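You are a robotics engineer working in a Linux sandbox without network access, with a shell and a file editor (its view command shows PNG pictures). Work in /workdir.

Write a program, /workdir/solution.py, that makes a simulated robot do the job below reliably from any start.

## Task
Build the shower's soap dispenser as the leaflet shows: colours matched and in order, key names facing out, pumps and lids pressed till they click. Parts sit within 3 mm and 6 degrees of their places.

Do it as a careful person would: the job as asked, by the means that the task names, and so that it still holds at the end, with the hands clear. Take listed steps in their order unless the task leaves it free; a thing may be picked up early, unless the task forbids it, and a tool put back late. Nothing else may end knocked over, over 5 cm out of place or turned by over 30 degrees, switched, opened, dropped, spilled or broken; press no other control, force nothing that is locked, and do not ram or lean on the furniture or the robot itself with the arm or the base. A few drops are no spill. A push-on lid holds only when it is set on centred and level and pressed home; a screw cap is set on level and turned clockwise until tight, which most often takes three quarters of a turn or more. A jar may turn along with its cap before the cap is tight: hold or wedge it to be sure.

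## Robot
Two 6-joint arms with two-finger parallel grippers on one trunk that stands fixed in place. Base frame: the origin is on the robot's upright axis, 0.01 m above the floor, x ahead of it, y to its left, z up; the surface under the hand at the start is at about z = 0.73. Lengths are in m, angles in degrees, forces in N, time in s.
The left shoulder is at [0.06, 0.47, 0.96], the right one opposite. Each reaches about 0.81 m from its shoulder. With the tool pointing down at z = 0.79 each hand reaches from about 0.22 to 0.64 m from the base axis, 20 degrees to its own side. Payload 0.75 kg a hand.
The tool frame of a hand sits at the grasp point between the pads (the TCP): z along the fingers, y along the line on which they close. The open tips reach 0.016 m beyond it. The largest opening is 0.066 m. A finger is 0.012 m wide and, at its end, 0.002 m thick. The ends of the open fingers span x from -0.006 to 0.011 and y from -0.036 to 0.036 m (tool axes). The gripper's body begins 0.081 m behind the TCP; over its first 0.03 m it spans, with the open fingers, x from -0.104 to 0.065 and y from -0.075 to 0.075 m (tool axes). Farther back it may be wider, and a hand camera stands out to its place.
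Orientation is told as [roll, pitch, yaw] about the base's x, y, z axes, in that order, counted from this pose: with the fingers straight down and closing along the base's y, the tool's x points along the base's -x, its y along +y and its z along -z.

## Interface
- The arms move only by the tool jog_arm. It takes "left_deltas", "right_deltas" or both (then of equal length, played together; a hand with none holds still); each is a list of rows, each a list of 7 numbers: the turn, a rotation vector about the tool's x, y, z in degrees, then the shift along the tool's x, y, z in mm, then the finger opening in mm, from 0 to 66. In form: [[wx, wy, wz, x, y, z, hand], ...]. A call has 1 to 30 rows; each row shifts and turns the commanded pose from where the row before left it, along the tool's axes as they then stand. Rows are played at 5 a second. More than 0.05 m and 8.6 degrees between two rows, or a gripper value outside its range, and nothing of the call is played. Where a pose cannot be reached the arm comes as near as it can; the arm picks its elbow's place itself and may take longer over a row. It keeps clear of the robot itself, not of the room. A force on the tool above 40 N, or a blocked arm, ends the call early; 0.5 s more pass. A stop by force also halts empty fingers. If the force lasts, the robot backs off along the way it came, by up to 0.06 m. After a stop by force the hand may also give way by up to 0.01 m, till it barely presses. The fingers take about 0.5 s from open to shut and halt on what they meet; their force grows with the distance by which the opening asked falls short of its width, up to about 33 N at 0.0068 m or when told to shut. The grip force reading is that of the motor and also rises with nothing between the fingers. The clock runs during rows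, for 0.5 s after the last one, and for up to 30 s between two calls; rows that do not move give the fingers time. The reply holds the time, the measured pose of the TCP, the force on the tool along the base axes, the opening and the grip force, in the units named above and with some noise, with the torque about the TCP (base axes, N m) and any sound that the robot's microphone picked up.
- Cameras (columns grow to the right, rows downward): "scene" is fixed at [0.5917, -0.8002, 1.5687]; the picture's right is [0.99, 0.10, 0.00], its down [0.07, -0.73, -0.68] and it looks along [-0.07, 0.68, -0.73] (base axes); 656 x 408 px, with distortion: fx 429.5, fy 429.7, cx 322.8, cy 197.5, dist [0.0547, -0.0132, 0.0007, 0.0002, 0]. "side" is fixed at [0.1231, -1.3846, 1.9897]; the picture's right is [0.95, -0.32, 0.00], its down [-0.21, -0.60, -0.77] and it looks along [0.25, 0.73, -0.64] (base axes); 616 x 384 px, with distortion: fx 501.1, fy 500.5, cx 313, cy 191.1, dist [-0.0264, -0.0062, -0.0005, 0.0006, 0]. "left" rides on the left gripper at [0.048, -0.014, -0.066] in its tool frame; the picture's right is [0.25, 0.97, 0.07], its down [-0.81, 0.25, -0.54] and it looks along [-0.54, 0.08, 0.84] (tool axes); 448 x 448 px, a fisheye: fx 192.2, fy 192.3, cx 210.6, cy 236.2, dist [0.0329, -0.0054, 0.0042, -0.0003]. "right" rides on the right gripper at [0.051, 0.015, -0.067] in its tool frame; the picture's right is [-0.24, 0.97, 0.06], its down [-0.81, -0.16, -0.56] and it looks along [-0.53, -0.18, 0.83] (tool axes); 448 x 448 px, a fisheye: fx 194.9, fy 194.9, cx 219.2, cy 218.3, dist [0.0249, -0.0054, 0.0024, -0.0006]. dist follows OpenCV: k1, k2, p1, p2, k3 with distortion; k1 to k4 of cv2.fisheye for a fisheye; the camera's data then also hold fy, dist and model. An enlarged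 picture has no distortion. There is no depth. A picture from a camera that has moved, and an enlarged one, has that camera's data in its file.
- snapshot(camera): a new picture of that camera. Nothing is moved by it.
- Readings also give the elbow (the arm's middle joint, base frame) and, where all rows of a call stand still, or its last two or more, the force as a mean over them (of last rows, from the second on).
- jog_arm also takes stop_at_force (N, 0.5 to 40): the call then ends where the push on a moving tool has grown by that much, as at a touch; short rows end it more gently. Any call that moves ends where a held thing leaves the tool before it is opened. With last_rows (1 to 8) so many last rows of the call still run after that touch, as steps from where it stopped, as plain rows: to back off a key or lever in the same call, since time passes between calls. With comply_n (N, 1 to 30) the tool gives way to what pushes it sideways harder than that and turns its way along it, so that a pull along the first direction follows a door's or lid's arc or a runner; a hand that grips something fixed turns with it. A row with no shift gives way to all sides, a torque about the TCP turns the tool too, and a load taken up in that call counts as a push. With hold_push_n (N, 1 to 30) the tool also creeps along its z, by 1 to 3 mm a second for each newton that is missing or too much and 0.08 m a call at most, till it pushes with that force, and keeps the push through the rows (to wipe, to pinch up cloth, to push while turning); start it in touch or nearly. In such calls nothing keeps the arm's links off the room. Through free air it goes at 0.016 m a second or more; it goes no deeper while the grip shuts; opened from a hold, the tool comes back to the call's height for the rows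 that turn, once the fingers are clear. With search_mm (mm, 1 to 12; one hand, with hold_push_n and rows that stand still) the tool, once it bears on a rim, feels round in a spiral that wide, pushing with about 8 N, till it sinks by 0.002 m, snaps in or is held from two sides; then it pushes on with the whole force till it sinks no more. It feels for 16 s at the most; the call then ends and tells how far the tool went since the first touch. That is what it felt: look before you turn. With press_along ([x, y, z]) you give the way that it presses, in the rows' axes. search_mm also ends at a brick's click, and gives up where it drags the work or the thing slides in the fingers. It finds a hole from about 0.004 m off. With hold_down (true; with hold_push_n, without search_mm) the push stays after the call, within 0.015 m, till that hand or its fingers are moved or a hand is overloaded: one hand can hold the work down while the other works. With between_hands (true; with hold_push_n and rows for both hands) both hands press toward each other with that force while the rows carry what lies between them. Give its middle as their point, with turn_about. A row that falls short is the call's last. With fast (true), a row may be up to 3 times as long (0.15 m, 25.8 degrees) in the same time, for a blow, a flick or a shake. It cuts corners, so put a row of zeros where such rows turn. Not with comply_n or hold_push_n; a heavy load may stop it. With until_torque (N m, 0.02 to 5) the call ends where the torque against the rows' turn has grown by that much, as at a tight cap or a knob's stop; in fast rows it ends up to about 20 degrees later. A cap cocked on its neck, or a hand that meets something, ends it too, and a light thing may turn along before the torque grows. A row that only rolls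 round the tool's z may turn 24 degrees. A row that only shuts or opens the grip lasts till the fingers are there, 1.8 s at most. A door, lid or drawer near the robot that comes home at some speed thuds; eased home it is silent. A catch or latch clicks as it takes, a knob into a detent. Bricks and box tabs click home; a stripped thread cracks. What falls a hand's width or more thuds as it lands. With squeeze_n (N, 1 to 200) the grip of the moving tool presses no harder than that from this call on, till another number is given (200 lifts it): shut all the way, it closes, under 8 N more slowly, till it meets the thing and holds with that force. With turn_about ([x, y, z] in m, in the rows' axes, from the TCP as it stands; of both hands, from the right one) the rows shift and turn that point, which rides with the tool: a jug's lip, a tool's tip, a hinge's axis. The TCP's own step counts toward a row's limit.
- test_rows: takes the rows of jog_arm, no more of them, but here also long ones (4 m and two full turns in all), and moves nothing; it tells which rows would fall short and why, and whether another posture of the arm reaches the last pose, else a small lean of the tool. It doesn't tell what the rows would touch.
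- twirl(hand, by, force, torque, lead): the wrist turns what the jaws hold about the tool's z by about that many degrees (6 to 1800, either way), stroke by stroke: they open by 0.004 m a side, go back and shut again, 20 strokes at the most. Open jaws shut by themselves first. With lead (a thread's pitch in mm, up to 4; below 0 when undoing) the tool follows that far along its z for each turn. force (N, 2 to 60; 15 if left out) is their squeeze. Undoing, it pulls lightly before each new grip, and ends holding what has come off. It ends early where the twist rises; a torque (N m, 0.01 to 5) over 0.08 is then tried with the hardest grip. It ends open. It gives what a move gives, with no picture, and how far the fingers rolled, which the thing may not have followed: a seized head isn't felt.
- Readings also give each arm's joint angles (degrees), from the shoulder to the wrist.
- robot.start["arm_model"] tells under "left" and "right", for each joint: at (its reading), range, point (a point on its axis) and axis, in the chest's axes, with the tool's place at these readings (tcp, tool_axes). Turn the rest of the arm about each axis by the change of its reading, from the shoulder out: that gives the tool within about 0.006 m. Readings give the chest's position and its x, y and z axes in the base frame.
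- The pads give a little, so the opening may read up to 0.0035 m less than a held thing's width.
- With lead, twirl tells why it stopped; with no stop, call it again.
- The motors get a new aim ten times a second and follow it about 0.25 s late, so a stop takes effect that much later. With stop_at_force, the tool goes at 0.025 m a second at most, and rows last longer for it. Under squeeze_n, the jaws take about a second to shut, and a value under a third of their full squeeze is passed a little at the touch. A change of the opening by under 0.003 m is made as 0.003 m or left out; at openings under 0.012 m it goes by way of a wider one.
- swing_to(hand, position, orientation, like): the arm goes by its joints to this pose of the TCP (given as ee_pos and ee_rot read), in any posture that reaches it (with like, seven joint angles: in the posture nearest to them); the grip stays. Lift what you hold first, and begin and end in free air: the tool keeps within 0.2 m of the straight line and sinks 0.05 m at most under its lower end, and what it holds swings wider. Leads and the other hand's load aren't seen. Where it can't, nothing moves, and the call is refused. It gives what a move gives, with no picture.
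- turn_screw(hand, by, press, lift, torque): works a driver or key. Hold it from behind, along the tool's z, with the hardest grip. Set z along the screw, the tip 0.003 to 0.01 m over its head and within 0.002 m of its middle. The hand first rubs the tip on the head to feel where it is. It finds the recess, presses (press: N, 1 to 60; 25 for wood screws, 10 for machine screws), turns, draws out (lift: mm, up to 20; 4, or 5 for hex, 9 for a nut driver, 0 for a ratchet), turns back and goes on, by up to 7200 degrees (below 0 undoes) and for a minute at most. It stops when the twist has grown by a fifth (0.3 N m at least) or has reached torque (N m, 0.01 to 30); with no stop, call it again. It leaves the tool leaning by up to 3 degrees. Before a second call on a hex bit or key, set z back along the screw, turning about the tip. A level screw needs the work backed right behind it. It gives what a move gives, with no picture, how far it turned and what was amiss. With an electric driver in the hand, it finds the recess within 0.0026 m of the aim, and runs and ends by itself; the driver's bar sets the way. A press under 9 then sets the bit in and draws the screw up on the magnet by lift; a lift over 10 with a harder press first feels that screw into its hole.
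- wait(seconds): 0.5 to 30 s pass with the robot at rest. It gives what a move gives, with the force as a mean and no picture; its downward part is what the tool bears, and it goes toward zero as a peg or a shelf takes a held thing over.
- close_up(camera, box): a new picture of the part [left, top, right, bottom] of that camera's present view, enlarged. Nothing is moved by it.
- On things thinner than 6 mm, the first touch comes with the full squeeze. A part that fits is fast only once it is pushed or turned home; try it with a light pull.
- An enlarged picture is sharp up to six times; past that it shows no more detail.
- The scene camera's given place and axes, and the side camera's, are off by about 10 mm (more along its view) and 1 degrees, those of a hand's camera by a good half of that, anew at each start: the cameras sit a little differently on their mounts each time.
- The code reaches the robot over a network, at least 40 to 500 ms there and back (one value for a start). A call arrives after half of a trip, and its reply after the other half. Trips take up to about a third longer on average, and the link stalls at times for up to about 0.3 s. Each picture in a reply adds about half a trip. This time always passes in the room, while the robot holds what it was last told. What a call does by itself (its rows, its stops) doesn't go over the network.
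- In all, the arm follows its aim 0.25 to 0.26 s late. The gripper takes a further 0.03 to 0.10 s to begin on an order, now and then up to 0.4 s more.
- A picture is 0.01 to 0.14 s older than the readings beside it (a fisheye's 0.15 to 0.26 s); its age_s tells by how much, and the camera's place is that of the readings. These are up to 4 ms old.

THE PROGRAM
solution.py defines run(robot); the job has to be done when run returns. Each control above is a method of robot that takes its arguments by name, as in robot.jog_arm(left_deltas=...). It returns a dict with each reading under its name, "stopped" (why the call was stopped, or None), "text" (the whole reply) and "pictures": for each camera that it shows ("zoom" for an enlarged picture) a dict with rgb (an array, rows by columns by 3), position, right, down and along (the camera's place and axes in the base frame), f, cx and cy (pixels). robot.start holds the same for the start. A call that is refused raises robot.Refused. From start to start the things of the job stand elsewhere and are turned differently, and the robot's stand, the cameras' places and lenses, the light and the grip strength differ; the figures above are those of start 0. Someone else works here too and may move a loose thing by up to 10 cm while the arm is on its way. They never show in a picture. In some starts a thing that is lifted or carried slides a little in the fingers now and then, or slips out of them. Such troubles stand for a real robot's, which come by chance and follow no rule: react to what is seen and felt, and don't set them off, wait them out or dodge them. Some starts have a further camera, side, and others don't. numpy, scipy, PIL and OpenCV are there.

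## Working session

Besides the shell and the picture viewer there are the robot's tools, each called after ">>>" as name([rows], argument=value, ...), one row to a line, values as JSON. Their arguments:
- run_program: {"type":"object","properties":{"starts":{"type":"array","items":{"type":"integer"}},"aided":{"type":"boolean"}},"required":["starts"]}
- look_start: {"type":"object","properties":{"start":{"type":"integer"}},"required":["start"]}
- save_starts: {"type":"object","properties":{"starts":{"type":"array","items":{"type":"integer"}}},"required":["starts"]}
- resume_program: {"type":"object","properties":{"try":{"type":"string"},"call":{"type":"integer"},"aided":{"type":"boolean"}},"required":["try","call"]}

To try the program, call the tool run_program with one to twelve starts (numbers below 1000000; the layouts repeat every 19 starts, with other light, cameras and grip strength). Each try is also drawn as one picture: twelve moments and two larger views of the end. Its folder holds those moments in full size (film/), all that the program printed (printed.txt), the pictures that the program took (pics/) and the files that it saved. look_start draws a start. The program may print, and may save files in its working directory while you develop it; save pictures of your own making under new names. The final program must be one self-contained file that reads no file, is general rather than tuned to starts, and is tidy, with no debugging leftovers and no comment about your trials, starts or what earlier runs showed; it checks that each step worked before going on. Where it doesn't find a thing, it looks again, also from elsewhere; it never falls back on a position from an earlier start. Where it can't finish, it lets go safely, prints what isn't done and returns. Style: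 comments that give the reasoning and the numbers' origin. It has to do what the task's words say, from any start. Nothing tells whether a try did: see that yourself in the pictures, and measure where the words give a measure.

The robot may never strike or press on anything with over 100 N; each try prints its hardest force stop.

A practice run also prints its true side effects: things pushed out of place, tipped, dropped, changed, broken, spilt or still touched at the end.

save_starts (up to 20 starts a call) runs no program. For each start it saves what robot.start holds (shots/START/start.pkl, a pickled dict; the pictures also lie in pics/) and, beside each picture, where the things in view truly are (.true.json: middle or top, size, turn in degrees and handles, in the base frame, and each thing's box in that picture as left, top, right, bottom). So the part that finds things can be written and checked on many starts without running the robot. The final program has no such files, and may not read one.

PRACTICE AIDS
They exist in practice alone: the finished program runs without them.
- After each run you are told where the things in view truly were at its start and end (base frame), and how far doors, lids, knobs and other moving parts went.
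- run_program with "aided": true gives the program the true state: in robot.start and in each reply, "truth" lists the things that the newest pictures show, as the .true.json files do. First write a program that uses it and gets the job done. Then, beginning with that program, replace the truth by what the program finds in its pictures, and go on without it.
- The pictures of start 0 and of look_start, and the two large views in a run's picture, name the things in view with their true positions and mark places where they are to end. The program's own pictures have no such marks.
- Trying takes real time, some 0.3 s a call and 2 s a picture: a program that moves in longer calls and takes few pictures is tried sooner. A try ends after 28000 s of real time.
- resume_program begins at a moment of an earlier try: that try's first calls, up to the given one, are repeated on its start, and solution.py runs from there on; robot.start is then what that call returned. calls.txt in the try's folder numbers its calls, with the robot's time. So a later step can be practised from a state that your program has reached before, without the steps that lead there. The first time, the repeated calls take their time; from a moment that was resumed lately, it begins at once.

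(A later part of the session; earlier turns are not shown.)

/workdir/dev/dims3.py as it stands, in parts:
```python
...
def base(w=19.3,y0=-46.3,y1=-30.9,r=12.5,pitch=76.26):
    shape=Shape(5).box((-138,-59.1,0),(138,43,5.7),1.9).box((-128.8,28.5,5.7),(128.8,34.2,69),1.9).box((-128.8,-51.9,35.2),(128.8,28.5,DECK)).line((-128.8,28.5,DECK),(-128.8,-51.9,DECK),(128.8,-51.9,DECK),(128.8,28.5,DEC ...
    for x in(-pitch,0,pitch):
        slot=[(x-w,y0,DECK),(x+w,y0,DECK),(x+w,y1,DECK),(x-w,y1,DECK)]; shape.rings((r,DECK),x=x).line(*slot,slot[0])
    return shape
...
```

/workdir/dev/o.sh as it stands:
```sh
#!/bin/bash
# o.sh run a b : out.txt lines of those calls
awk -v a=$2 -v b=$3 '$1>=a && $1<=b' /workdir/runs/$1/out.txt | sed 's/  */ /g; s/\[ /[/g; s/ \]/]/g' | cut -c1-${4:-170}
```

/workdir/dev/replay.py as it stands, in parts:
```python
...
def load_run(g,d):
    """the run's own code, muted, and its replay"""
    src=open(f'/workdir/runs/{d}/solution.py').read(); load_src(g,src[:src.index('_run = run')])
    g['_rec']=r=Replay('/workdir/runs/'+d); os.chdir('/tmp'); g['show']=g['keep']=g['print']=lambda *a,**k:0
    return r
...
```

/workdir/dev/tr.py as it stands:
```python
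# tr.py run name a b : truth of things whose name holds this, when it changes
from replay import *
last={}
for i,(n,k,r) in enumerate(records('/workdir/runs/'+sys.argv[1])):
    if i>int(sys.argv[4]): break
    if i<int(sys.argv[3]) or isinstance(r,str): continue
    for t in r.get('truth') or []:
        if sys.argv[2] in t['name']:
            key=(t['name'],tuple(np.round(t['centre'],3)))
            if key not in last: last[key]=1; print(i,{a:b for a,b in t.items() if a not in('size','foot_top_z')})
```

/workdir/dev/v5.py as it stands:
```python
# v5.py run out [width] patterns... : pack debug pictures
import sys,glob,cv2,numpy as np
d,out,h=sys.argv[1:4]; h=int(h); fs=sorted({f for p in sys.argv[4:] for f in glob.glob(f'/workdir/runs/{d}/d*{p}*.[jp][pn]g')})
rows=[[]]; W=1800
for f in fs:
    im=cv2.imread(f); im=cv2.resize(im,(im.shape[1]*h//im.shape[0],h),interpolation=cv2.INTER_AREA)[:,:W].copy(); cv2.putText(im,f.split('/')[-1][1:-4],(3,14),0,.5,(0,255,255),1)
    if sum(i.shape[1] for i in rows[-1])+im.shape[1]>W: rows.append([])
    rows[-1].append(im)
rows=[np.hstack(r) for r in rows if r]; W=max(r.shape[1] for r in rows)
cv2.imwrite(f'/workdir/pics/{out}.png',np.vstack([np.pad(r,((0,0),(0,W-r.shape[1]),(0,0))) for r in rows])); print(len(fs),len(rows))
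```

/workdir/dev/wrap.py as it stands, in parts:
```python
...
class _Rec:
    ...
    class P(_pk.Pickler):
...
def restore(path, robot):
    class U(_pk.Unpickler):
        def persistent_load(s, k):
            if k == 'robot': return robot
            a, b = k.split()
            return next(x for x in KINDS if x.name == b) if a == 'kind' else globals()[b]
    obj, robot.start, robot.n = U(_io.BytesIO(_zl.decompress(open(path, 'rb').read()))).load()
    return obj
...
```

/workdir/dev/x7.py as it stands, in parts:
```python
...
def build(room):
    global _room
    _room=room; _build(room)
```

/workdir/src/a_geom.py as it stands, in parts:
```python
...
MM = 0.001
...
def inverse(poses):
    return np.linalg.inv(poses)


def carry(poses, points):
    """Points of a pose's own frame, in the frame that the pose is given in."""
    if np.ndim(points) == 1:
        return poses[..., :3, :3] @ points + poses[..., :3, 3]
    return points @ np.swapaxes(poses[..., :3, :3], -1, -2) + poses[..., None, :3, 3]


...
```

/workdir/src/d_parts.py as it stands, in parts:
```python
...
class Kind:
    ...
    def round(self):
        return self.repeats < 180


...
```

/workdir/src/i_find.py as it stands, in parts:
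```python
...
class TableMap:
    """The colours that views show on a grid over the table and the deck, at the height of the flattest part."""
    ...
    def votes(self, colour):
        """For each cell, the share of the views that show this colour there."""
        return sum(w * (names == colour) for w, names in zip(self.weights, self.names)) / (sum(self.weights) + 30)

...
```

```bash
cd /workdir && dev/o.sh 030_start125 551 745 200| grep -v -e lower -e look; dev/o.sh 030_start124 276 340 220 | head -12; dev/o.sh 030_start121 1085 1215 200 | grep -v -e lower -e look; python3 dev/tr.py 030_start121 strainer 1084 1150 | tail -n +3 | head -5; python3 dev/v5.py 030_start121 a1 300 '11[0-9]?_'
```

```text
551 ! Setback: the blue valve has slipped out of the fingers 551
567 best fit blue valve [0.28 0.31 0.34 0.31 0.35 0.36 0.38] [-7.4 9.3 -13.1 1.4 -7. 5.1]
641 plan blue valve 2.0 moves 1 left grip 0 [0. 0.]
647 blue valve found [-0. -0. -0. 0.2 0.9 2.3] 0.81
655 grip [0.5 -0.7 0.1] [-0.1 0.2 0. 0.8 -0.5 0.2] -1.5
659 TEXT heard: thud
661 ! Setback: EMULATED slip of blue valve at [99. -62. 174.] 661
662 ! Setback: the blue valve has slipped out of the fingers 662
738 ! Setback: no further valve is to be seen 738
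276 best fit grey pump [0.28 0.37 0.33 0.31 0.36 0.34 0.28] [-16.2 -18.6 9.8 18.6 -6.9 6.5]
290 identify grey 0.0 [0.427 0.238 0.732] ['left', 'right'] [(0.24, 'pump', 77), (0.23, 'pump', 83), (0.23, 'pump', -90), (0.21, 'pump', -97), (0.21, 'pump', -102)]
296 identify grey 0.35 [0.367 0.876 0.732] ['left', 'scene'] [(0.18, 'pump', -96), (0.16, 'pump', -97), (0.15, 'pump', -104), (0.14, 'pump', 79), (0.14, 'pump', -86)]
302 identify grey 0.0 [0.422 0.198 0.732] ['left', 'right'] [(0.21, 'pump', 85), (0.19, 'pump', -89), (0.18, 'pump', 90), (0.18, 'pump', -96), (0.0, 'pump', 73)]
308 identify grey 0.96 [0.431 0.237 0.782] ['left', 'right'] [(0.29, 'pump', -98), (0.26, 'pump', 83), (0.26, 'pump', 79), (0.25, 'pump', 70), (0.24, 'pump', 89)]
313 identify grey 0.9 [0.482 0.344 0.782] ['left', 'scene'] [(0.32, 'pump', 172), (0.31, 'pump', 177), (0.0, 'pump', 0), (0.0, 'pump', -92), (0.0, 'pump', -96)]
318 identify grey 0.0 [0.415 0.151 0.732] ['left', 'scene'] [(0.23, 'pump', 0), (0.22, 'pump', 96), (0.21, 'pump', 88), (0.2, 'pump', -94)]
323 identify grey 0.98 [0.426 0.198 0.782] ['left', 'right'] [(0.18, 'pump', 0), (0.17, 'pump', 177), (0.17, 'pump', 0), (0.0, 'pump', 80), (0.0, 'pump', 73)]
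1085 ! Setback: EMULATED slip of grey strainer at [372. 151. 137.] 1085
1086 ! Setback: the grey strainer has slipped out of the fingers 1086
1106 identify grey 0.77 [0.59 -0.141 0.744] ['right', 'side'] [(0.67, 'strainer', 109), (0.66, 'strainer', 112), (0.64, 'strainer', 117), (0.64, 'strainer', -172), (0.62, 'strainer', -168)]
1106 plan grey strainer 7.9 moves 3 right grip 56 [0.2 0.]
1112 grey strainer found [0.3 2.4 -3.8 0.3 -1.7 1.9] 0.48
1112 ! Setback: the grey strainer is not where it was 1112
1128 identify grey 0.78 [0.59 -0.141 0.744] ['right', 'scene'] [(0.66, 'strainer', 49), (0.64, 'strainer', 139), (0.64, 'strainer', 56), (0.64, 'strainer', 41), (0.62, 'strainer', 132)]
1128 plan grey strainer 7.5 moves 2 right grip 60 [1.5 0.9]
1134 grey strainer found [-0.1 6.4 -9.6 -3.2 1.9 -2.2] 0.6
1138 grip [0.1 0. 0.1] [0.3 -0. 0.4 -0.1 -1.2 1.3] -6.2
1141 ! Setback: the fingers shut to 46 mm, which does not fit the grey strainer 1141
1141 plan grey strainer 7.7 moves 2 right grip 60 [1.7 1.1]
1146 ! Setback: the grey strainer is not where it was 1146
1162 identify grey 0.77 [0.602 -0.138 0.744] ['right', 'scene'] [(0.65, 'strainer', 133), (0.65, 'strainer', 49), (0.62, 'strainer', 118), (0.61, 'strainer', 124), (0.61, 'strainer', -148)]
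1162 plan grey strainer 7.8 moves 2 right grip 47 [2.3 0.5]
1168 ! Setback: the grey strainer is not where it was 1168
1185 identify grey 0.76 [0.602 -0.138 0.744] ['right', 'scene'] [(0.86, 'strainer', 0), (0.63, 'strainer', 110), (0.6, 'strainer', 119), (0.59, 'strainer', -150), (0.58, 'strainer', 17)]
1185 plan grey strainer 4.3 moves 2 right grip 34 [0.2 0.1]
1191 grey strainer found [-0.2 0.4 0. -0.2 0.2 1.1] 0.89
1195 grip [-0.5 -0.3 -0.1] [0.1 -0.1 0.2 -0.4 -0.3 -0.1] -1.6
1202 best fit grey strainer [0.81 0.83 0.8 0.81 0.84 0.81 0.79] [-1. -0.3 8.3 -0.2 -0.4 0.2]
1209 plan grey strainer 2.0 moves 1 left grip 35 [0. 0.]
1084 {'name': 'filling strainer', 'centre': [0.454, 0.305, 0.901], 'yaw': 1.0, 'tilt': 0}
1138 {'name': 'filling strainer', 'centre': [0.585, -0.148, 0.765], 'yaw': -21.0, 'tilt': 4}
1139 {'name': 'filling strainer', 'centre': [0.586, -0.148, 0.765], 'yaw': -22.0, 'tilt': 3}
1140 {'name': 'filling strainer', 'centre': [0.589, -0.147, 0.764], 'yaw': -21.0, 'tilt': 0}
5 2
```

```bash
cd /workdir && cat > dev/t45.py <<'EOF'
# t45.py run state stop colour: replay from a state and draw the votes of each TableMap
from replay import *
d,n0,stop,colour=sys.argv[1],int(sys.argv[2]),int(sys.argv[3]),sys.argv[4]
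r=load_run(globals(),d)
for _ in range(n0): next(r.it)
room=restore(f'/workdir/runs/{d}/state_{n0}.z',r); r.stop=stop; _room=room
ims=[]; fp=TableMap.find_parts
def find_parts(s,thorough):
    v=s.votes(colour).reshape(s.size); b=cv2.GaussianBlur(v,(0,0),2); P(r.n,len(s.views),v.max().round(2),b.max().round(2),(carry(inverse(room.base.pose),s.cells[b.argmax()])/MM).round())
    ims.append(cv2.resize(np.uint8(255*np.dstack([v,v,(sum(s.weights).reshape(s.size)<100)*.6]))[::-1],None,fx=3,fy=3,interpolation=0)); ims.append(cv2.resize(s.views[0 if len(s.views)<6 else 3].rgb,(465,465))); fp(s,thorough)
TableMap.find_parts=find_parts
try: build(room)
except End as e: P(e)
cv2.imwrite('/workdir/pics/a1.png',np.vstack([np.hstack([a,cv2.resize(b,(a.shape[0],)*2)]) for a,b in zip(ims[::2],ims[1::2])])[...,::-1])
EOF
python3 dev/t45.py 030_start125 551 615 blue
```

```text
576 5 0.31 0.01 [194. -68.  13.]
609 11 0.25 0.01 [190. -88.  13.]
stop
```

```bash
cd /workdir && wc -l src/*.py dev/wrap.py && cat dev/mk.sh dev/go.sh && cat src/a_geom.py src/b_shape.py src/c_view.py
```

```text
    86 src/a_geom.py
   153 src/b_shape.py
   271 src/c_view.py
   114 src/d_parts.py
    59 src/e_kin.py
   199 src/f_arm.py
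   208 src/g_room.py
   100 src/h_calib.py
   242 src/i_find.py
   224 src/j_plan.py
   311 src/k_hand.py
   134 src/l_job.py
    60 dev/wrap.py
  2161 total
#!/bin/bash
# mk.sh [extra run file]: dev build
cd /workdir; cat src/*.py $1 dev/wrap.py > solution.py; python3 -m pyflakes solution.py 2>/dev/null | grep -v redefinition; python3 -c "import ast;ast.parse(open('solution.py').read())"
#!/bin/bash
echo /workdir/runs/$1/state_$2.z > /workdir/dev/state.txt; ls /workdir/runs/$1/state_$2.z; /workdir/dev/mk.sh ${3:-dev/x5.py}
import contextlib
import dataclasses
import functools
import itertools

import cv2
import numpy as np
from scipy.sparse.csgraph import dijkstra
from scipy.spatial import KDTree
from scipy.spatial.distance import cdist
from scipy.spatial.transform import Rotation

MM = 0.001
DEG = np.pi / 180
EX, EY, EZ = np.eye(3)


class Trouble(Exception):
    """A step did not work; the text tells what was seen or felt."""


# ---------------------------------------------------------------- geometry
# A pose is a 4 x 4 matrix. Most of these functions also take stacks of poses.

def turn(vector):
    """Rotation matrix of a rotation vector (radians)."""
    return cv2.Rodrigues(np.array(vector, float))[0]


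def turn_vector(matrix):
    return Rotation.from_matrix(matrix[..., :3, :3]).as_rotvec()


def frame(rotation=np.eye(3), place=(0, 0, 0)):
    pose = np.eye(4)
    pose[:3, :3], pose[:3, 3] = rotation, place
    return pose


def shift(places):
    poses = np.tile(np.eye(4), np.shape(places)[:-1] + (1, 1))
    poses[..., :3, 3] = places
    return poses


def rise(heights):
    return shift(np.multiply.outer(heights, EZ))


def spin(axis, angles):
    x, y, z = axis
    cross = np.array([[0, -z, y, 0], [z, 0, -x, 0], [-y, x, 0, 0], [0, 0, 0, 0]])
    angles = np.asarray(angles)[..., None, None]
    return np.eye(4) + np.sin(angles) * cross + (1 - np.cos(angles)) * (cross @ cross)


def inverse(poses):
    return np.linalg.inv(poses)


def carry(poses, points):
    """Points of a pose's own frame, in the frame that the pose is given in."""
    if np.ndim(points) == 1:
        return poses[..., :3, :3] @ points + poses[..., :3, 3]
    return points @ np.swapaxes(poses[..., :3, :3], -1, -2) + poses[..., None, :3, 3]


def norm(vectors):
    return np.sqrt(np.einsum("...i,...i", vectors, vectors))


def unit(vectors):
    return vectors / (norm(vectors)[..., None] + 1e-12)


def difference(start, end):
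    """Turn and shift that lead from one pose to another, in the axes of the first."""
    step = inverse(start) @ end
    return np.concatenate([turn_vector(step), step[..., :3, 3]], axis=-1)


def lattice(reach, step, first=EX, second=EY):
    """Offsets on a square grid in a plane, up to reach from its middle."""
    steps = np.arange(-int(reach / step), int(reach / step) + 1) * step
    offsets = (steps[:, None, None] * first + steps[:, None] * second).reshape(-1, 3)
    return offsets[norm(offsets) <= reach]


class Shape:
    """A rigid thing as edges (to find it in pictures) and solids (to hide and to hit); built in mm."""

    def __init__(self, spacing=3):
        self.spacing = spacing
        self.points, self.tangents = np.zeros((0, 3)), np.zeros((0, 3))
        self.flanks = np.zeros((0, 5))      # x, y, z, radius, slope: outline points of turned parts
        self.fillets = np.zeros((0, 10))    # point, two face normals, radius: rounded box edges
        self.cones = np.zeros((0, 6))       # x, y, lower radius and z, upper radius and z
        self.boxes = np.zeros((0, 2, 3))    # lower and upper corner

    def steps(self, length):
        count = max(1, int(round(length / self.spacing)))
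        return ((np.arange(count) + 0.5) / count)[:, None]

    def add_edge(self, points, tangents):
        self.points = np.vstack([self.points, points * MM])
        self.tangents = np.vstack([self.tangents, np.broadcast_to(tangents, points.shape)])

    def line(self, *corners):
        corners = np.array(corners, float)
        for a, b in zip(corners, corners[1:]):
            self.add_edge(a + self.steps(norm(b - a)) * (b - a), unit(b - a))
        return self

    def rings(self, *rings, x=0, y=0):
        for radius, z in rings:
            angle = 2 * np.pi * self.steps(max(2 * np.pi * radius, 16 * self.spacing))
            outward = np.cos(angle) * EX + np.sin(angle) * EY
            self.add_edge(radius * outward + (x, y, z), np.cross(EZ, outward))
        return self

    def cone(self, low, high, x=0, y=0, outline=True):
        (r0, z0), (r1, z1) = low, high
        self.cones = np.vstack([self.cones, np.array([x, y, r0, z0, r1, z1]) * MM])
        if outline:
            flank = np.array([x, y, z0, r0, 0]) + self.steps(1.5 * (z1 - z0)) * [0, 0, z1 - z0, r1 - r0, 0]
            self.flanks = np.vstack([self.flanks, flank * MM + [0, 0, 0, 0, (r1 - r0) / (z1 - z0)]])
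        return self

    def box(self, low, high, fillet=None):
        corners = np.array([low, high], float)
        inset = 0.3 * (fillet or 0) * np.array([[1], [-1]])     # keeps the solid inside its rounded edges
        self.boxes = np.vstack([self.boxes, (corners + inset)[None] * MM])
        if fillet is not None:
            middle, half = corners.mean(0), (corners[1] - corners[0]) / 2 - fillet
            for axis, p, q in itertools.product(range(3), (-1, 1), (-1, 1)):
                along, a, b = np.roll(np.eye(3), -axis, 0) * [[1], [p], [q]]
                points = middle + half * (a + b + (2 * self.steps(2 * half[axis]) - 1) * along)
                rest = np.tile(np.r_[a, b, fillet * MM], (len(points), 1))
                self.fillets = np.vstack([self.fillets, np.hstack([points * MM, rest])])
        return self

    def scaled(self, factor):
        shape = Shape()
        shape.points, shape.cones, shape.boxes = self.points * factor, self.cones * factor, self.boxes * factor
        shape.tangents, shape.flanks = self.tangents, self.flanks * ([factor] * 4 + [1])
        shape.fillets = self.fillets * ([factor] * 3 + [1] * 6 + [factor])
        return shape

    def bounds(self):
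        """Lower and upper corner of the box round all solids."""
        x, y, r0, z0, r1, z1 = self.cones.T
        r = np.maximum(r0, r1)
        corners = np.vstack([self.boxes.reshape(-1, 3), np.c_[x - r, y - r, z0], np.c_[x + r, y + r, z1]])
        return np.array([corners.min(0), corners.max(0)])

    def rim(self):
        """Points on all its edges."""
        centre, a, b, radius = np.split(self.fillets, [3, 6, 9], axis=1)
        return np.vstack([self.points, centre + radius * a, centre + radius * b])

    def edges(self, eye):
        """Points on the edges and outlines, their directions, and which of them show from eye."""
        centre, radius, slope = self.flanks[:, :3], self.flanks[:, 3:4], self.flanks[:, 4:]
        to_eye = eye - centre
        cosine = (radius + slope * to_eye[:, 2:]) / (norm(to_eye[:, :2])[:, None] + 1e-9)
        points, tangents, shown = [self.points], [self.tangents], [np.ones(len(self.points), bool)]
        for side in (-1, 1):
            angle = np.arctan2(to_eye[:, 1:2], to_eye[:, :1]) + side * np.arccos(np.clip(cosine, -1, 1))
            outward = np.cos(angle) * EX + np.sin(angle) * EY
            points.append(centre + radius * outward)
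            tangents.append(unit(EZ + slope * outward))
            shown.append(abs(cosine[:, 0]) < 0.95)
        centre, a, b, radius = np.split(self.fillets, [3, 6, 9], axis=1)
        facing_a, facing_b = (((eye - centre) * n).sum(1, keepdims=True) for n in (a, b))
        points.append(centre + radius * unit(a * abs(facing_b) + b * abs(facing_a)))
        tangents.append(np.cross(a, b))
        shown.append((facing_a * facing_b)[:, 0] < 0)
        points = np.vstack(points)
        return points, np.vstack(tangents), np.concatenate(shown) & ~self.hides(eye, points, -0.3 * MM)

    def hides(self, eye, points, grow):
        """Whether a solid, grown on all sides, lies between eye and each point."""
        ray = (points - eye)[:, None] + 1e-12
        hidden = np.zeros(len(points), bool)
        if len(self.boxes):
            a, b = (self.boxes[:, 0] - grow - eye) / ray, (self.boxes[:, 1] + grow - eye) / ray
            hidden |= (np.minimum(a, b).max(2).clip(0) < np.maximum(a, b).min(2).clip(None, 1)).any(1)
        if len(self.cones):
            x, y, r0, z0, r1, z1 = self.cones.T
            dx, dy, dz = np.moveaxis(ray, 2, 0)
            a, b = (z0 - grow - eye[2]) / dz, (z1 + grow - eye[2]) / dz
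            near, far = np.minimum(a, b).clip(0), np.maximum(a, b).clip(None, 1)
            slope = (r1 - r0) / (z1 - z0)
            x, y, r, dr = eye[0] - x, eye[1] - y, r0 + grow + slope * (eye[2] - z0), slope * dz
            deepest = (-(x * dx + y * dy - r * dr) / (dx * dx + dy * dy - dr * dr + 1e-15)).clip(near, far)
            for t in (near, far, deepest):
                hidden |= ((near < far) & (np.hypot(x + t * dx, y + t * dy) < r + t * dr)).any(1)
        return hidden

    def distance(self, points):
        """Distance of points from the solids; below zero inside."""
        points = points[..., None, :]
        nearest = np.full(points.shape[:-2], np.inf)
        if len(self.boxes):
            gap = np.maximum(self.boxes[:, 0] - points, points - self.boxes[:, 1])
            nearest = (norm(gap.clip(0)) + gap.max(-1).clip(None, 0)).min(-1)
        if len(self.cones):
            x, y, r0, z0, r1, z1 = self.cones.T
            out = np.hypot(points[..., 0] - x, points[..., 1] - y) - np.maximum(r0, r1)
            over = np.maximum(z0 - points[..., 2], points[..., 2] - z1)
            gap = np.hypot(out.clip(0), over.clip(0)) + np.maximum(out, over).clip(None, 0)
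            nearest = np.minimum(nearest, gap.min(-1))
        return nearest


def fill(low, high, radius=np.inf):
    """Balls (x, y, z, radius) that fill a box; a quarter too large, so that they reach into its corners."""
    low, high = np.array([low, high], float)
    radius = min(radius, *(high - low) / 2)
    rows = [np.linspace(a + radius, b - radius, int(np.ceil((b - a - 2.1 * radius) / (1.6 * radius))) + 1)
            for a, b in zip(low, high)]
    return np.array(list(itertools.product(*rows, [1.25 * radius])))


def carry_balls(poses, balls):
    centres = carry(poses, balls[:, :3])
    return np.concatenate([centres, np.broadcast_to(balls[:, 3:], centres.shape[:-1] + (1,))], axis=-1)


def behind_balls(eye, points, balls):
    """For each point: whether one of the balls lies between eye and it."""
    centres, hidden = balls[:, :3] - eye, []
    least = np.sqrt((norm(centres) ** 2 - balls[:, 3] ** 2).clip(0))
    for rays in np.array_split(points - eye, len(points) // 1000 + 1):
        along = unit(rays) @ centres.T
        hidden.append(((along > least) & (along < norm(rays)[:, None])).any(1))
    return np.concatenate(hidden)


class Unknown:
    """A pose that is to be found: what was believed beforehand, how far off that may be, and its best value."""

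    def __init__(self, pose, degrees, millimetres, size=0):
        self.prior, self.pose, self.offset = pose, pose, np.zeros(7)
        self.allow(degrees, millimetres, size)

    def allow(self, degrees, millimetres, size=0):
        self.spread = np.r_[np.ones(3) * degrees * DEG, np.ones(3) * millimetres * MM, size]

    def move(self, step):
        self.offset = self.offset + step
        self.pose = self.prior @ frame(turn(self.offset[:3]) * (1 + self.offset[6]), self.offset[3:6])


def product(chain):
    """The pose at the end of a chain of poses and Unknowns."""
    return functools.reduce(np.matmul, [getattr(link, "pose", link) for link in chain], np.eye(4))


class Thing:
    """A shape at a place: in the room, or in the tool frame of the arm that holds it."""

    def __init__(self, shape, pose, degrees=0, millimetres=0):
        self.shape, self.holder = shape, None
        self.believe(pose, degrees, millimetres)

    def believe(self, pose, degrees=0, millimetres=0, size=0, about=None):
        """Take this as its pose; the spreads hold in the frame `about`, by default upright at its middle."""
        about = shift(carry(pose, self.shape.bounds.mean(0))) if about is None else about
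        self.place, self.rest = Unknown(about, degrees, millimetres, size), inverse(about) @ pose

    @property
    def chain(self):
        return (self.holder.chain if self.holder else []) + [self.place, self.rest]

    @property
    def pose(self):
        return product(self.chain)

    @property
    def middle(self):
        return carry(self.pose, self.shape.bounds.mean(0))

    @property
    def radius(self):
        return norm(np.ptp(self.shape.bounds, axis=0)) / 2

    def corners(self, margin=0.0):
        return carry(self.pose, np.array(list(itertools.product(*(self.shape.bounds + [[-margin], [margin]]).T))))

    def hull(self, margin):
        """Points that lie a margin round it."""
        return carry(self.pose, (self.shape.rim[::2, None] + margin * np.r_[np.eye(3), -np.eye(3)]).reshape(-1, 3))


# ---------------------------------------------------------------- pictures

class View:
    """One picture with its lens; chain leads from the room to the camera, and balls stand for the robot."""

    def __init__(self, picture, camera=None, chain=None, balls=np.zeros((0, 4))):
        self.rgb = np.ascontiguousarray(picture["rgb"])
        self.size = np.array(self.rgb.shape[1::-1])
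        self.focal = np.array([picture["f"], picture.get("fy", picture["f"])], float)
        self.centre = np.array([picture["cx"], picture["cy"]], float)
        self.fisheye = picture.get("model") == "fisheye"
        self.dist = np.r_[picture.get("dist", []), np.zeros(5)][:5]
        axes = np.column_stack([picture[name] for name in ("right", "down", "along")])
        self.chain = chain or [frame(turn(turn_vector(axes)), picture["position"])]
        self.camera, self.balls = camera, balls

    @property
    def pose(self):
        return product(self.chain)

    @property
    def eye(self):
        return self.pose[:3, 3]

    def project(self, points):
        """Pixels of points that are given in the camera's frame."""
        xy, z = points[..., :2], points[..., 2:]
        if self.fisheye:
            radius = norm(xy)[..., None] + 1e-12
            angle = np.arctan2(radius, z)
            xy = xy / radius * angle * np.polyval(np.r_[self.dist[3::-1], 1], angle.clip(0, 1.5) ** 2)
        else:
            k1, k2, p1, p2, k3 = self.dist
            xy = xy / z.clip(1e-6)
            r2 = (xy ** 2).sum(-1, keepdims=True).clip(0, 2)
            xy = xy * (np.polyval([k3, k2, k1, 1], r2) + 2 * xy.clip(-2, 2) @ [[p2], [p1]]) + r2 * [p2, p1]
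        return xy * self.focal + self.centre

    def pixels(self, points):
        return self.project(carry(inverse(self.pose), points))

    def inside(self, pixels, border=2):
        inside = ((pixels >= border) & (pixels <= self.size - 1 - border)).all(-1)
        # A fisheye's image circle ends 1.14 focal lengths from its centre.
        return inside & (norm((pixels - self.centre) / self.focal) < 1.1) if self.fisheye else inside

    def box_round(self, points):
        """The box whose enlargement just holds the points, at seven times at most; None if none is in view."""
        points = carry(inverse(self.pose), points[self.inside(self.pixels(points))])
        if not len(points):
            return None
        flat = points[:, :2] / points[:, 2:]
        low, high, whole = flat.min(0), flat.max(0), self.size / self.focal
        half = whole / 2 * max(*(high - low) / whole, 1 / 7)
        # The enlargement is the undistorted rectangle round the box's corners.
        corners = self.project(np.c_[(low + high) / 2 + half * [[-1, -1], [1, -1], [-1, 1], [1, 1]], np.ones(4)])
        low, high = np.sort(corners, axis=0)[1:3]
        low = low.clip(0, self.size - 24)
        return np.r_[low, high.clip(low + 24, self.size)].round().astype(int).tolist()

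    def shows(self, points, things=()):
        """Which points are in the picture and hidden neither by the robot nor by one of the things."""
        eye, shown = self.eye, self.inside(self.pixels(points))
        shown[shown] = ~behind_balls(eye, points[shown], self.balls)
        for thing in things:
            near = shown & behind_balls(eye, 2 * points - eye, np.r_[thing.middle, thing.radius][None])
            if near.any():
                local = inverse(thing.pose)
                shown[near] = ~thing.shape.hides(carry(local, eye), carry(local, points[near]), 0.7 * MM)
        return shown

    @functools.lru_cache(maxsize=30)
    def edge_maps(self, level):
        """How clearly an edge runs near each pixel of the picture halved `level` times, for eight directions."""
        image, stride = self.rgb.astype(np.float32), 2 ** min(level, 2)
        for _ in range(level - 2):
            image = cv2.pyrDown(image)
        gx, gy = (cv2.Scharr(cv2.GaussianBlur(image, (0, 0), 0.7), -1, *axis) / 32 for axis in ((1, 0), (0, 1)))
        normals = spin(EZ, np.arange(8) * np.pi / 8)[:, :2, 0].tolist()
        maps = np.dstack([edge_score(gx * nx + gy * ny, gx * ny - gy * nx) for nx, ny in normals])
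        maps = cv2.GaussianBlur(cv2.dilate(maps, np.ones((stride | 1,) * 2)), (0, 0), 0.2 + 0.35 * stride)
        return np.pad(np.uint8(255 * maps[stride:-stride:stride, stride:-stride:stride]), ((1, 1), (1, 1), (0, 0)))

    @functools.lru_cache(maxsize=8)
    def smooth(self):
        return cv2.GaussianBlur(self.rgb.astype(np.float32), (0, 0), 0.7)


def edge_score(across, along):
    """0..1 for an edge with these colour gradients; half at 4 grey levels a pixel, which is above the grain."""
    strength = np.sqrt(np.maximum((norm(across) ** 2 - 4 * norm(along) ** 2) / 3 - 1, 0))
    return strength / (strength + 4)


class Sighting:
    """A thing in a view: ties the poses in both chains to the edges that the picture shows."""

    def __init__(self, view, thing, others=()):
        self.view, self.shape, self.chain = view, thing.shape, thing.chain
        self.others = [other for other in others if other is not thing]
        self.outline()

    def in_camera(self):
        return inverse(self.view.pose) @ product(self.chain)

    def outline(self):
        """Choose the model's edge points that should show, with their pixels and normals."""
        pose = self.in_camera()
        eye = inverse(pose)[:3, 3]
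        points, tangents, facing = self.shape.edges(eye)
        points, tangents = points[facing], tangents[facing]
        pixels = self.view.project(carry(pose, points))
        step = self.view.project(carry(pose, points + tangents * MM)) - pixels
        per_mm = self.view.focal[0] * MM / norm(points - eye)
        shown = (norm(step) > 0.25 * per_mm) & self.view.shows(carry(product(self.chain), points), self.others)
        self.points, self.pixels, self.share = points[shown], pixels[shown], shown.sum() / max(len(shown), 1)
        self.normals = unit(step[shown]) @ [[0, 1], [-1, 0]]
        # An edge is found to 0.4 pixels, and the models are true to 0.2 mm.
        self.noise, self.detail = np.hypot(0.4, 0.2 * per_mm[shown]), (per_mm[shown] / 2).clip(0, 1)

    def flow(self):
        """How each point's pixel moves with the room's x, y and z."""
        points = carry(product(self.chain), self.points)[:, None] + 1e-5 * np.eye(4, 3)
        pixels = self.view.pixels(points.reshape(-1, 3)).reshape(-1, 4, 2)
        return (pixels[:, :3] - pixels[:, 3:]) / 1e-5

    def sweep(self, offsets, step):
        """How many of the points would lie on an edge, with the thing shifted by each offset (step apart)."""
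        if not len(self.points):
            return np.zeros(len(offsets))
        flow = self.flow()
        level = int(np.clip(np.log2(norm(flow).max(1).mean() * step) + 0.3, 0, 4))
        maps = self.view.edge_maps(level)
        pixels = np.round((self.pixels[:, None] + offsets @ flow) / 2 ** level).astype(int)
        directions = np.round(np.arctan2(*self.normals.T[::-1]) * 8 / np.pi).astype(int) % 8
        return maps[pixels[..., 1].clip(0, maps.shape[0] - 1), pixels[..., 0].clip(0, maps.shape[1] - 1),
                    directions[:, None]].sum(0) / 255

    def search(self, reach):
        """Collect the picture's edges along each point's normal."""
        self.outline()
        self.offsets, self.scores = np.zeros((2, len(self.points), 1))
        if len(self.points):
            steps = np.arange(-int(reach) - 2, int(reach) + 3)
            track = self.pixels[:, None] + steps[:, None] * self.normals[:, None]
            sideways = self.normals[:, None] @ [[0, 1], [-1, 0]]
            left, middle, right = (cv2.remap(self.view.smooth(), np.float32(track + side * sideways), None,
                                             cv2.INTER_CUBIC, borderMode=cv2.BORDER_REPLICATE) for side in (-1, 0, 1))
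            levels = (left + middle + right) / 3
            across = (levels[:, 2:] - levels[:, :-2]) / 2
            score, height = edge_score(across, cv2.blur(right - left, (3, 1))[:, 1:-1] / 2), norm(across)
            before, peak, after = height[:, :-2], height[:, 1:-1], height[:, 2:]
            self.scores = score[:, 1:-1] * (peak > before) * (peak >= after)
            self.offsets = steps[2:-2] + ((after - before) / (2 * (2 * peak - before - after).clip(1e-6))).clip(-1, 1)

    def misfit(self, slack):
        """Each point's distance in pixels from its likeliest edge, and that match's weight."""
        moved = self.view.project(carry(self.in_camera(), self.points)) - self.pixels
        errors = (moved * self.normals).sum(1)[:, None] - self.offsets
        weights = self.scores * np.exp(-0.5 * (errors / np.maximum(slack, 2 * self.noise)[:, None]) ** 2)
        best = np.arange(len(errors)), weights.argmax(1)
        return errors[best], weights[best]

    def slopes(self, free):
        """How each point's error changes with each free pose: with its turn, shift and size, per spread."""
        points, pull = carry(product(self.chain), self.points), (self.flow() * self.normals[:, None]).sum(2)
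        slopes = {}
        for sign, chain in ((1, self.chain), (-1, self.view.chain)):
            for i, link in enumerate(chain):
                if isinstance(link, Unknown) and link in free:
                    pose = product(chain[:i]) @ link.prior @ shift(link.offset[3:6])
                    lever, local = carry(inverse(pose), points), sign * pull @ pose[:3, :3]
                    slope = np.c_[np.cross(lever, local), local, (lever * local).sum(1)] * link.spread
                    slopes[link] = slopes.get(link, 0) + slope
        return slopes


def fit(sightings, free, slacks=(5, 2.5, 0)):
    """Move the free poses till the models' edges lie on the pictures'; slacks are the pixels of play in each round."""
    slots = {unknown: np.arange(7 * i, 7 * i + 7) for i, unknown in enumerate(dict.fromkeys(free))}
    for slack in slacks if slots else ():
        for sighting in sightings:
            sighting.search(2.5 * slack + 4)
        for _ in range(4):
            matrix = np.eye(7 * len(slots))
            vector = np.concatenate([unknown.offset / (unknown.spread + 1e-12) for unknown in slots])
            for sighting in sightings:
                slopes = len(sighting.points) and sighting.slopes(slots)
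                if slopes:
                    errors, weights = sighting.misfit(slack)
                    # Neighbouring points err alike, so six of them count as one.
                    weights = weights / sighting.noise ** 2 / 6
                    slot, slope = np.concatenate([slots[u] for u in slopes]), np.hstack(list(slopes.values()))
                    matrix[np.ix_(slot, slot)] += slope.T * weights @ slope
                    vector[slot] += slope.T @ (weights * errors)
            step = -np.linalg.solve(matrix, vector)
            for unknown, slot in slots.items():
                unknown.move(step[slot] * unknown.spread)


def quality(sightings):
    """Share of the expected edge points that lie on an edge. Coarse views count less; few points prove little."""
    return sum((s.misfit(0)[1] > 0.2) @ s.detail for s in sightings) / (sum(s.detail.sum() for s in sightings) + 10)


def sweep(views, shape, poses, offsets, step, others=()):
    """For each of the poses, its best shifted copy with a score; the best first."""
    found = []
    for pose in poses:
        sightings = [Sighting(view, Thing(shape, pose), others) for view in views]
        scores = sum(s.sweep(offsets, step) for s in sightings) / (sum(len(s.points) for s in sightings) + 20)
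        found.append((scores.max(), shift(offsets[scores.argmax()]) @ pose))
    return sorted(found, key=lambda entry: -entry[0])
```

```bash
cd /workdir && cat src/d_parts.py
```

```text
# ---------------------------------------------------------------- the dispenser's parts
# Sizes in mm, measured in enlarged pictures. All parts share one scale, which is found at the start.
# Each part's frame is under its middle as it sits in the dispenser: x to the right, y to the back, z up.
DECK, PITCH = 49.6, 76.26


def base_shape():
    shape = Shape(5).box((-138, -59.1, 0), (138, 43, 5.7), 1.9).box((-128.8, 28.5, 5.7), (128.8, 34.2, 69), 1.9)
    shape.box((-128.8, -51.9, 35.2), (128.8, 28.5, DECK)).box((-128.8, -33, 5.7), (128.8, 28.5, 37))
    shape.line((-128.8, 28.5, DECK), (-128.8, -51.9, DECK), (128.8, -51.9, DECK), (128.8, 28.5, DECK))
    shape.line((-128.8, -51.9, 35.2), (128.8, -51.9, 35.2))
    for x in (-PITCH, 0, PITCH):
        slot = [(x - 19.2, -46.4, DECK), (x + 19.2, -46.4, DECK), (x + 19.2, -30.7, DECK), (x - 19.2, -30.7, DECK)]
        shape.rings((12.5, DECK), x=x).line(*slot, slot[0])
    for x in (-120.1, 120.1):
        shape.cone((6.5, DECK), (6.5, 182.2), x=x).cone((3.75, 182.2), (3.75, 198.3), x=x)
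        shape.cone((3.75, 198.3), (2.3, 201.3), x=x).rings((6.5, 182.2), (2.3, 201.3), x=x)
    return shape


def leaflet_shape():
    """The card, upright and facing -y; the solid takes in the flap that props it."""
    shape = Shape(12).box((-207, 0.5, 0), (207, 250, 298))
    return shape.line((-207, 0, 0), (207, 0, 0), (207, 0, 298), (-207, 0, 298), (-207, 0, 0))


def turned(spacing, *sections):
    """A turned part from its sections, each a run of (radius, z) corners."""
    shape = Shape(spacing)
    for section in sections:
        for low, high in zip(section, section[1:]):
            shape.cone(low, high)
    return shape


def part_shapes():
    pump = turned(2.5, [(11.1, 0), (12.4, 1.3), (12.4, 17)], [(19.05, 17), (19.05, 37.1), (18.2, 38)],
                  [(13.3, 38), (13.3, 49.5)])
    pump.rings((11.1, 0), (12.4, 1.3), (12.4, 17), (19.05, 17), (19.05, 22.7), (19.05, 26.6), (19.05, 37.1),
               (18.2, 38), (13.3, 38), (13.3, 49.5), (8.9, 49.5))
    valve = turned(2, [(7.3, 0), (7.3, 9.3)], [(11.4, 9.3), (11.4, 11.2)], [(6.4, 11.2), (6.4, 22), (4.7, 24.5)])
    valve.rings((7.2, 0), (11.4, 9.3), (11.4, 11.2), (6.4, 11.2), (4.7, 24.5))
    key = Shape(2.5).box((-23.8, -9.55, 9.8), (23.8, 9.55, 37.8), 2.85).box((-19.15, -7.3, 0), (19.15, 7.3, 11), 0)
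    tank = turned(4, [(24.8, 0), (24.8, 90.6)])
    tank.rings((22.4, 90.6), *[(24.8, z) for z in (0, 11.4, 32.1, 51.2, 70.3, 90.6)])
    strainer = turned(3, [(17.1, 0), (20.4, 21)], [(24.3, 21), (24.3, 23.85)], [(6.1, 23.85), (6.1, 35.3), (5.1, 36.7)])
    strainer.rings((17.1, 0), (24.3, 21), (24.3, 23.85), (19.4, 23.85), (6.1, 35.3), (5.1, 36.7))
    lid = turned(3, [(27.9, 0), (27.9, 27.7), (26.8, 28.8)]).rings((27.9, 0), (27.9, 27.7), (26.8, 28.8))
    bar = Shape(5).box((-108, -9.7, 0), (108, 9.7, 13.4), 0.7)
    for x in (-120.1, 120.1):
        bar.cone((12.9, 0), (12.9, 13.4), x=x).rings((12.9, 0), (12.9, 13.4), (4.5, 0), (4.5, 13.4), x=x)
    return dict(pump=pump, valve=valve, key=key, tank=tank, strainer=strainer, lid=lid, bar=bar)


SOAPS = ("green", "orange", "purple")


@dataclasses.dataclass(eq=False)
class Kind:
    name: str
    colours: tuple
    on: str             # what carries it
    seat: tuple         # y and z of its place on the base
    entry: float        # how far above its place it meets the narrow part of its seat
    clear: float        # how far above its place it is free of its seat
    holds: list         # where to grip: height, width, axis of closing, and how far short of the fingertips
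    tumbles: tuple      # the turns about its x, in degrees, in which it can lie on a table; the usual one first
    repeats: int = 10   # the turn about its z, in degrees, that leaves it the same
    press: tuple = ()   # where the fingertips push it till it clicks, given like a hold

    @property
    def round(self):
        return self.repeats < 180


# In the order of the leaflet's steps.
KINDS = (
    Kind("pump", ("grey",), "base", (0, 33.1), 17, 17, [(29, 38.1, EY, 8), (24.75, 49.5, EZ, 13)], (90, 0, 180),
         press=(38, 26.6, EY, -3)),
    Kind("valve", ("blue",), "pump", (0, 73.3), 9.3, 9.3, [(19, 12.8, EY, 4)], (0, 66, 118)),
    Kind("key", SOAPS, "base", (-38.55, 40), 9.6, 9.6, [(26, 18.9, EY, 11), (26, 47.6, EX, 11)], (0, 90, 180, 270), 360),
    Kind("tank", SOAPS, "pump", (0, 71.4), 11.5, 26, [(68, 49.6, EY, 14)], (0, 90)),
    Kind("strainer", ("grey",), "tank", (0, 140.7), 10, 21, [(31.7, 12.2, EY, 4), (11, 37.6, EY, 6)], (0, 71, 146)),
    Kind("lid", SOAPS, "tank", (0, 152), 12.5, 25, [(17, 55.8, EY, 12)], (0, 90, 180), press=(28.8, 34, EY, -4)),
    Kind("bar", ("grey",), "base", (0, 182.2), 19, 19, [(9, 19.4, EY, 4)], (0, 90), 180))


class Part(Thing):
    flaw = 0.0      # above zero while it is held in a grip that only serves for carrying

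    def __init__(self, kind, colour, shape, pose):
        super().__init__(shape, pose)
        self.kind, self.colour, self.seated, self.views = kind, colour, False, []

    @property
    def turnable(self):
        """Whether a turn about the upright would show."""
        return not self.kind.round or abs(self.pose[2, 2]) < 0.98

    def __str__(self):
        return f"{self.colour} {self.kind.name}"


def resting_poses(kind, shape, tumbles, step):
    """The part lying with its middle over a table's origin, in these tumbles and turned in steps of degrees."""
    poses = []
    for tumble in tumbles:
        pose = spin(EX, tumble * DEG) @ shift(-shape.bounds.mean(0))
        outermost = shape.points if kind.round else np.array(list(itertools.product(*shape.bounds.T)))
        yaws = np.arange(0, 360 if tumble % 180 else 1 if kind.round else 180, step)    # till its outline repeats
        poses.extend(spin(EZ, yaws * DEG) @ rise(-carry(pose, outermost)[:, 2].min()) @ pose)
    return np.array(poses)
```

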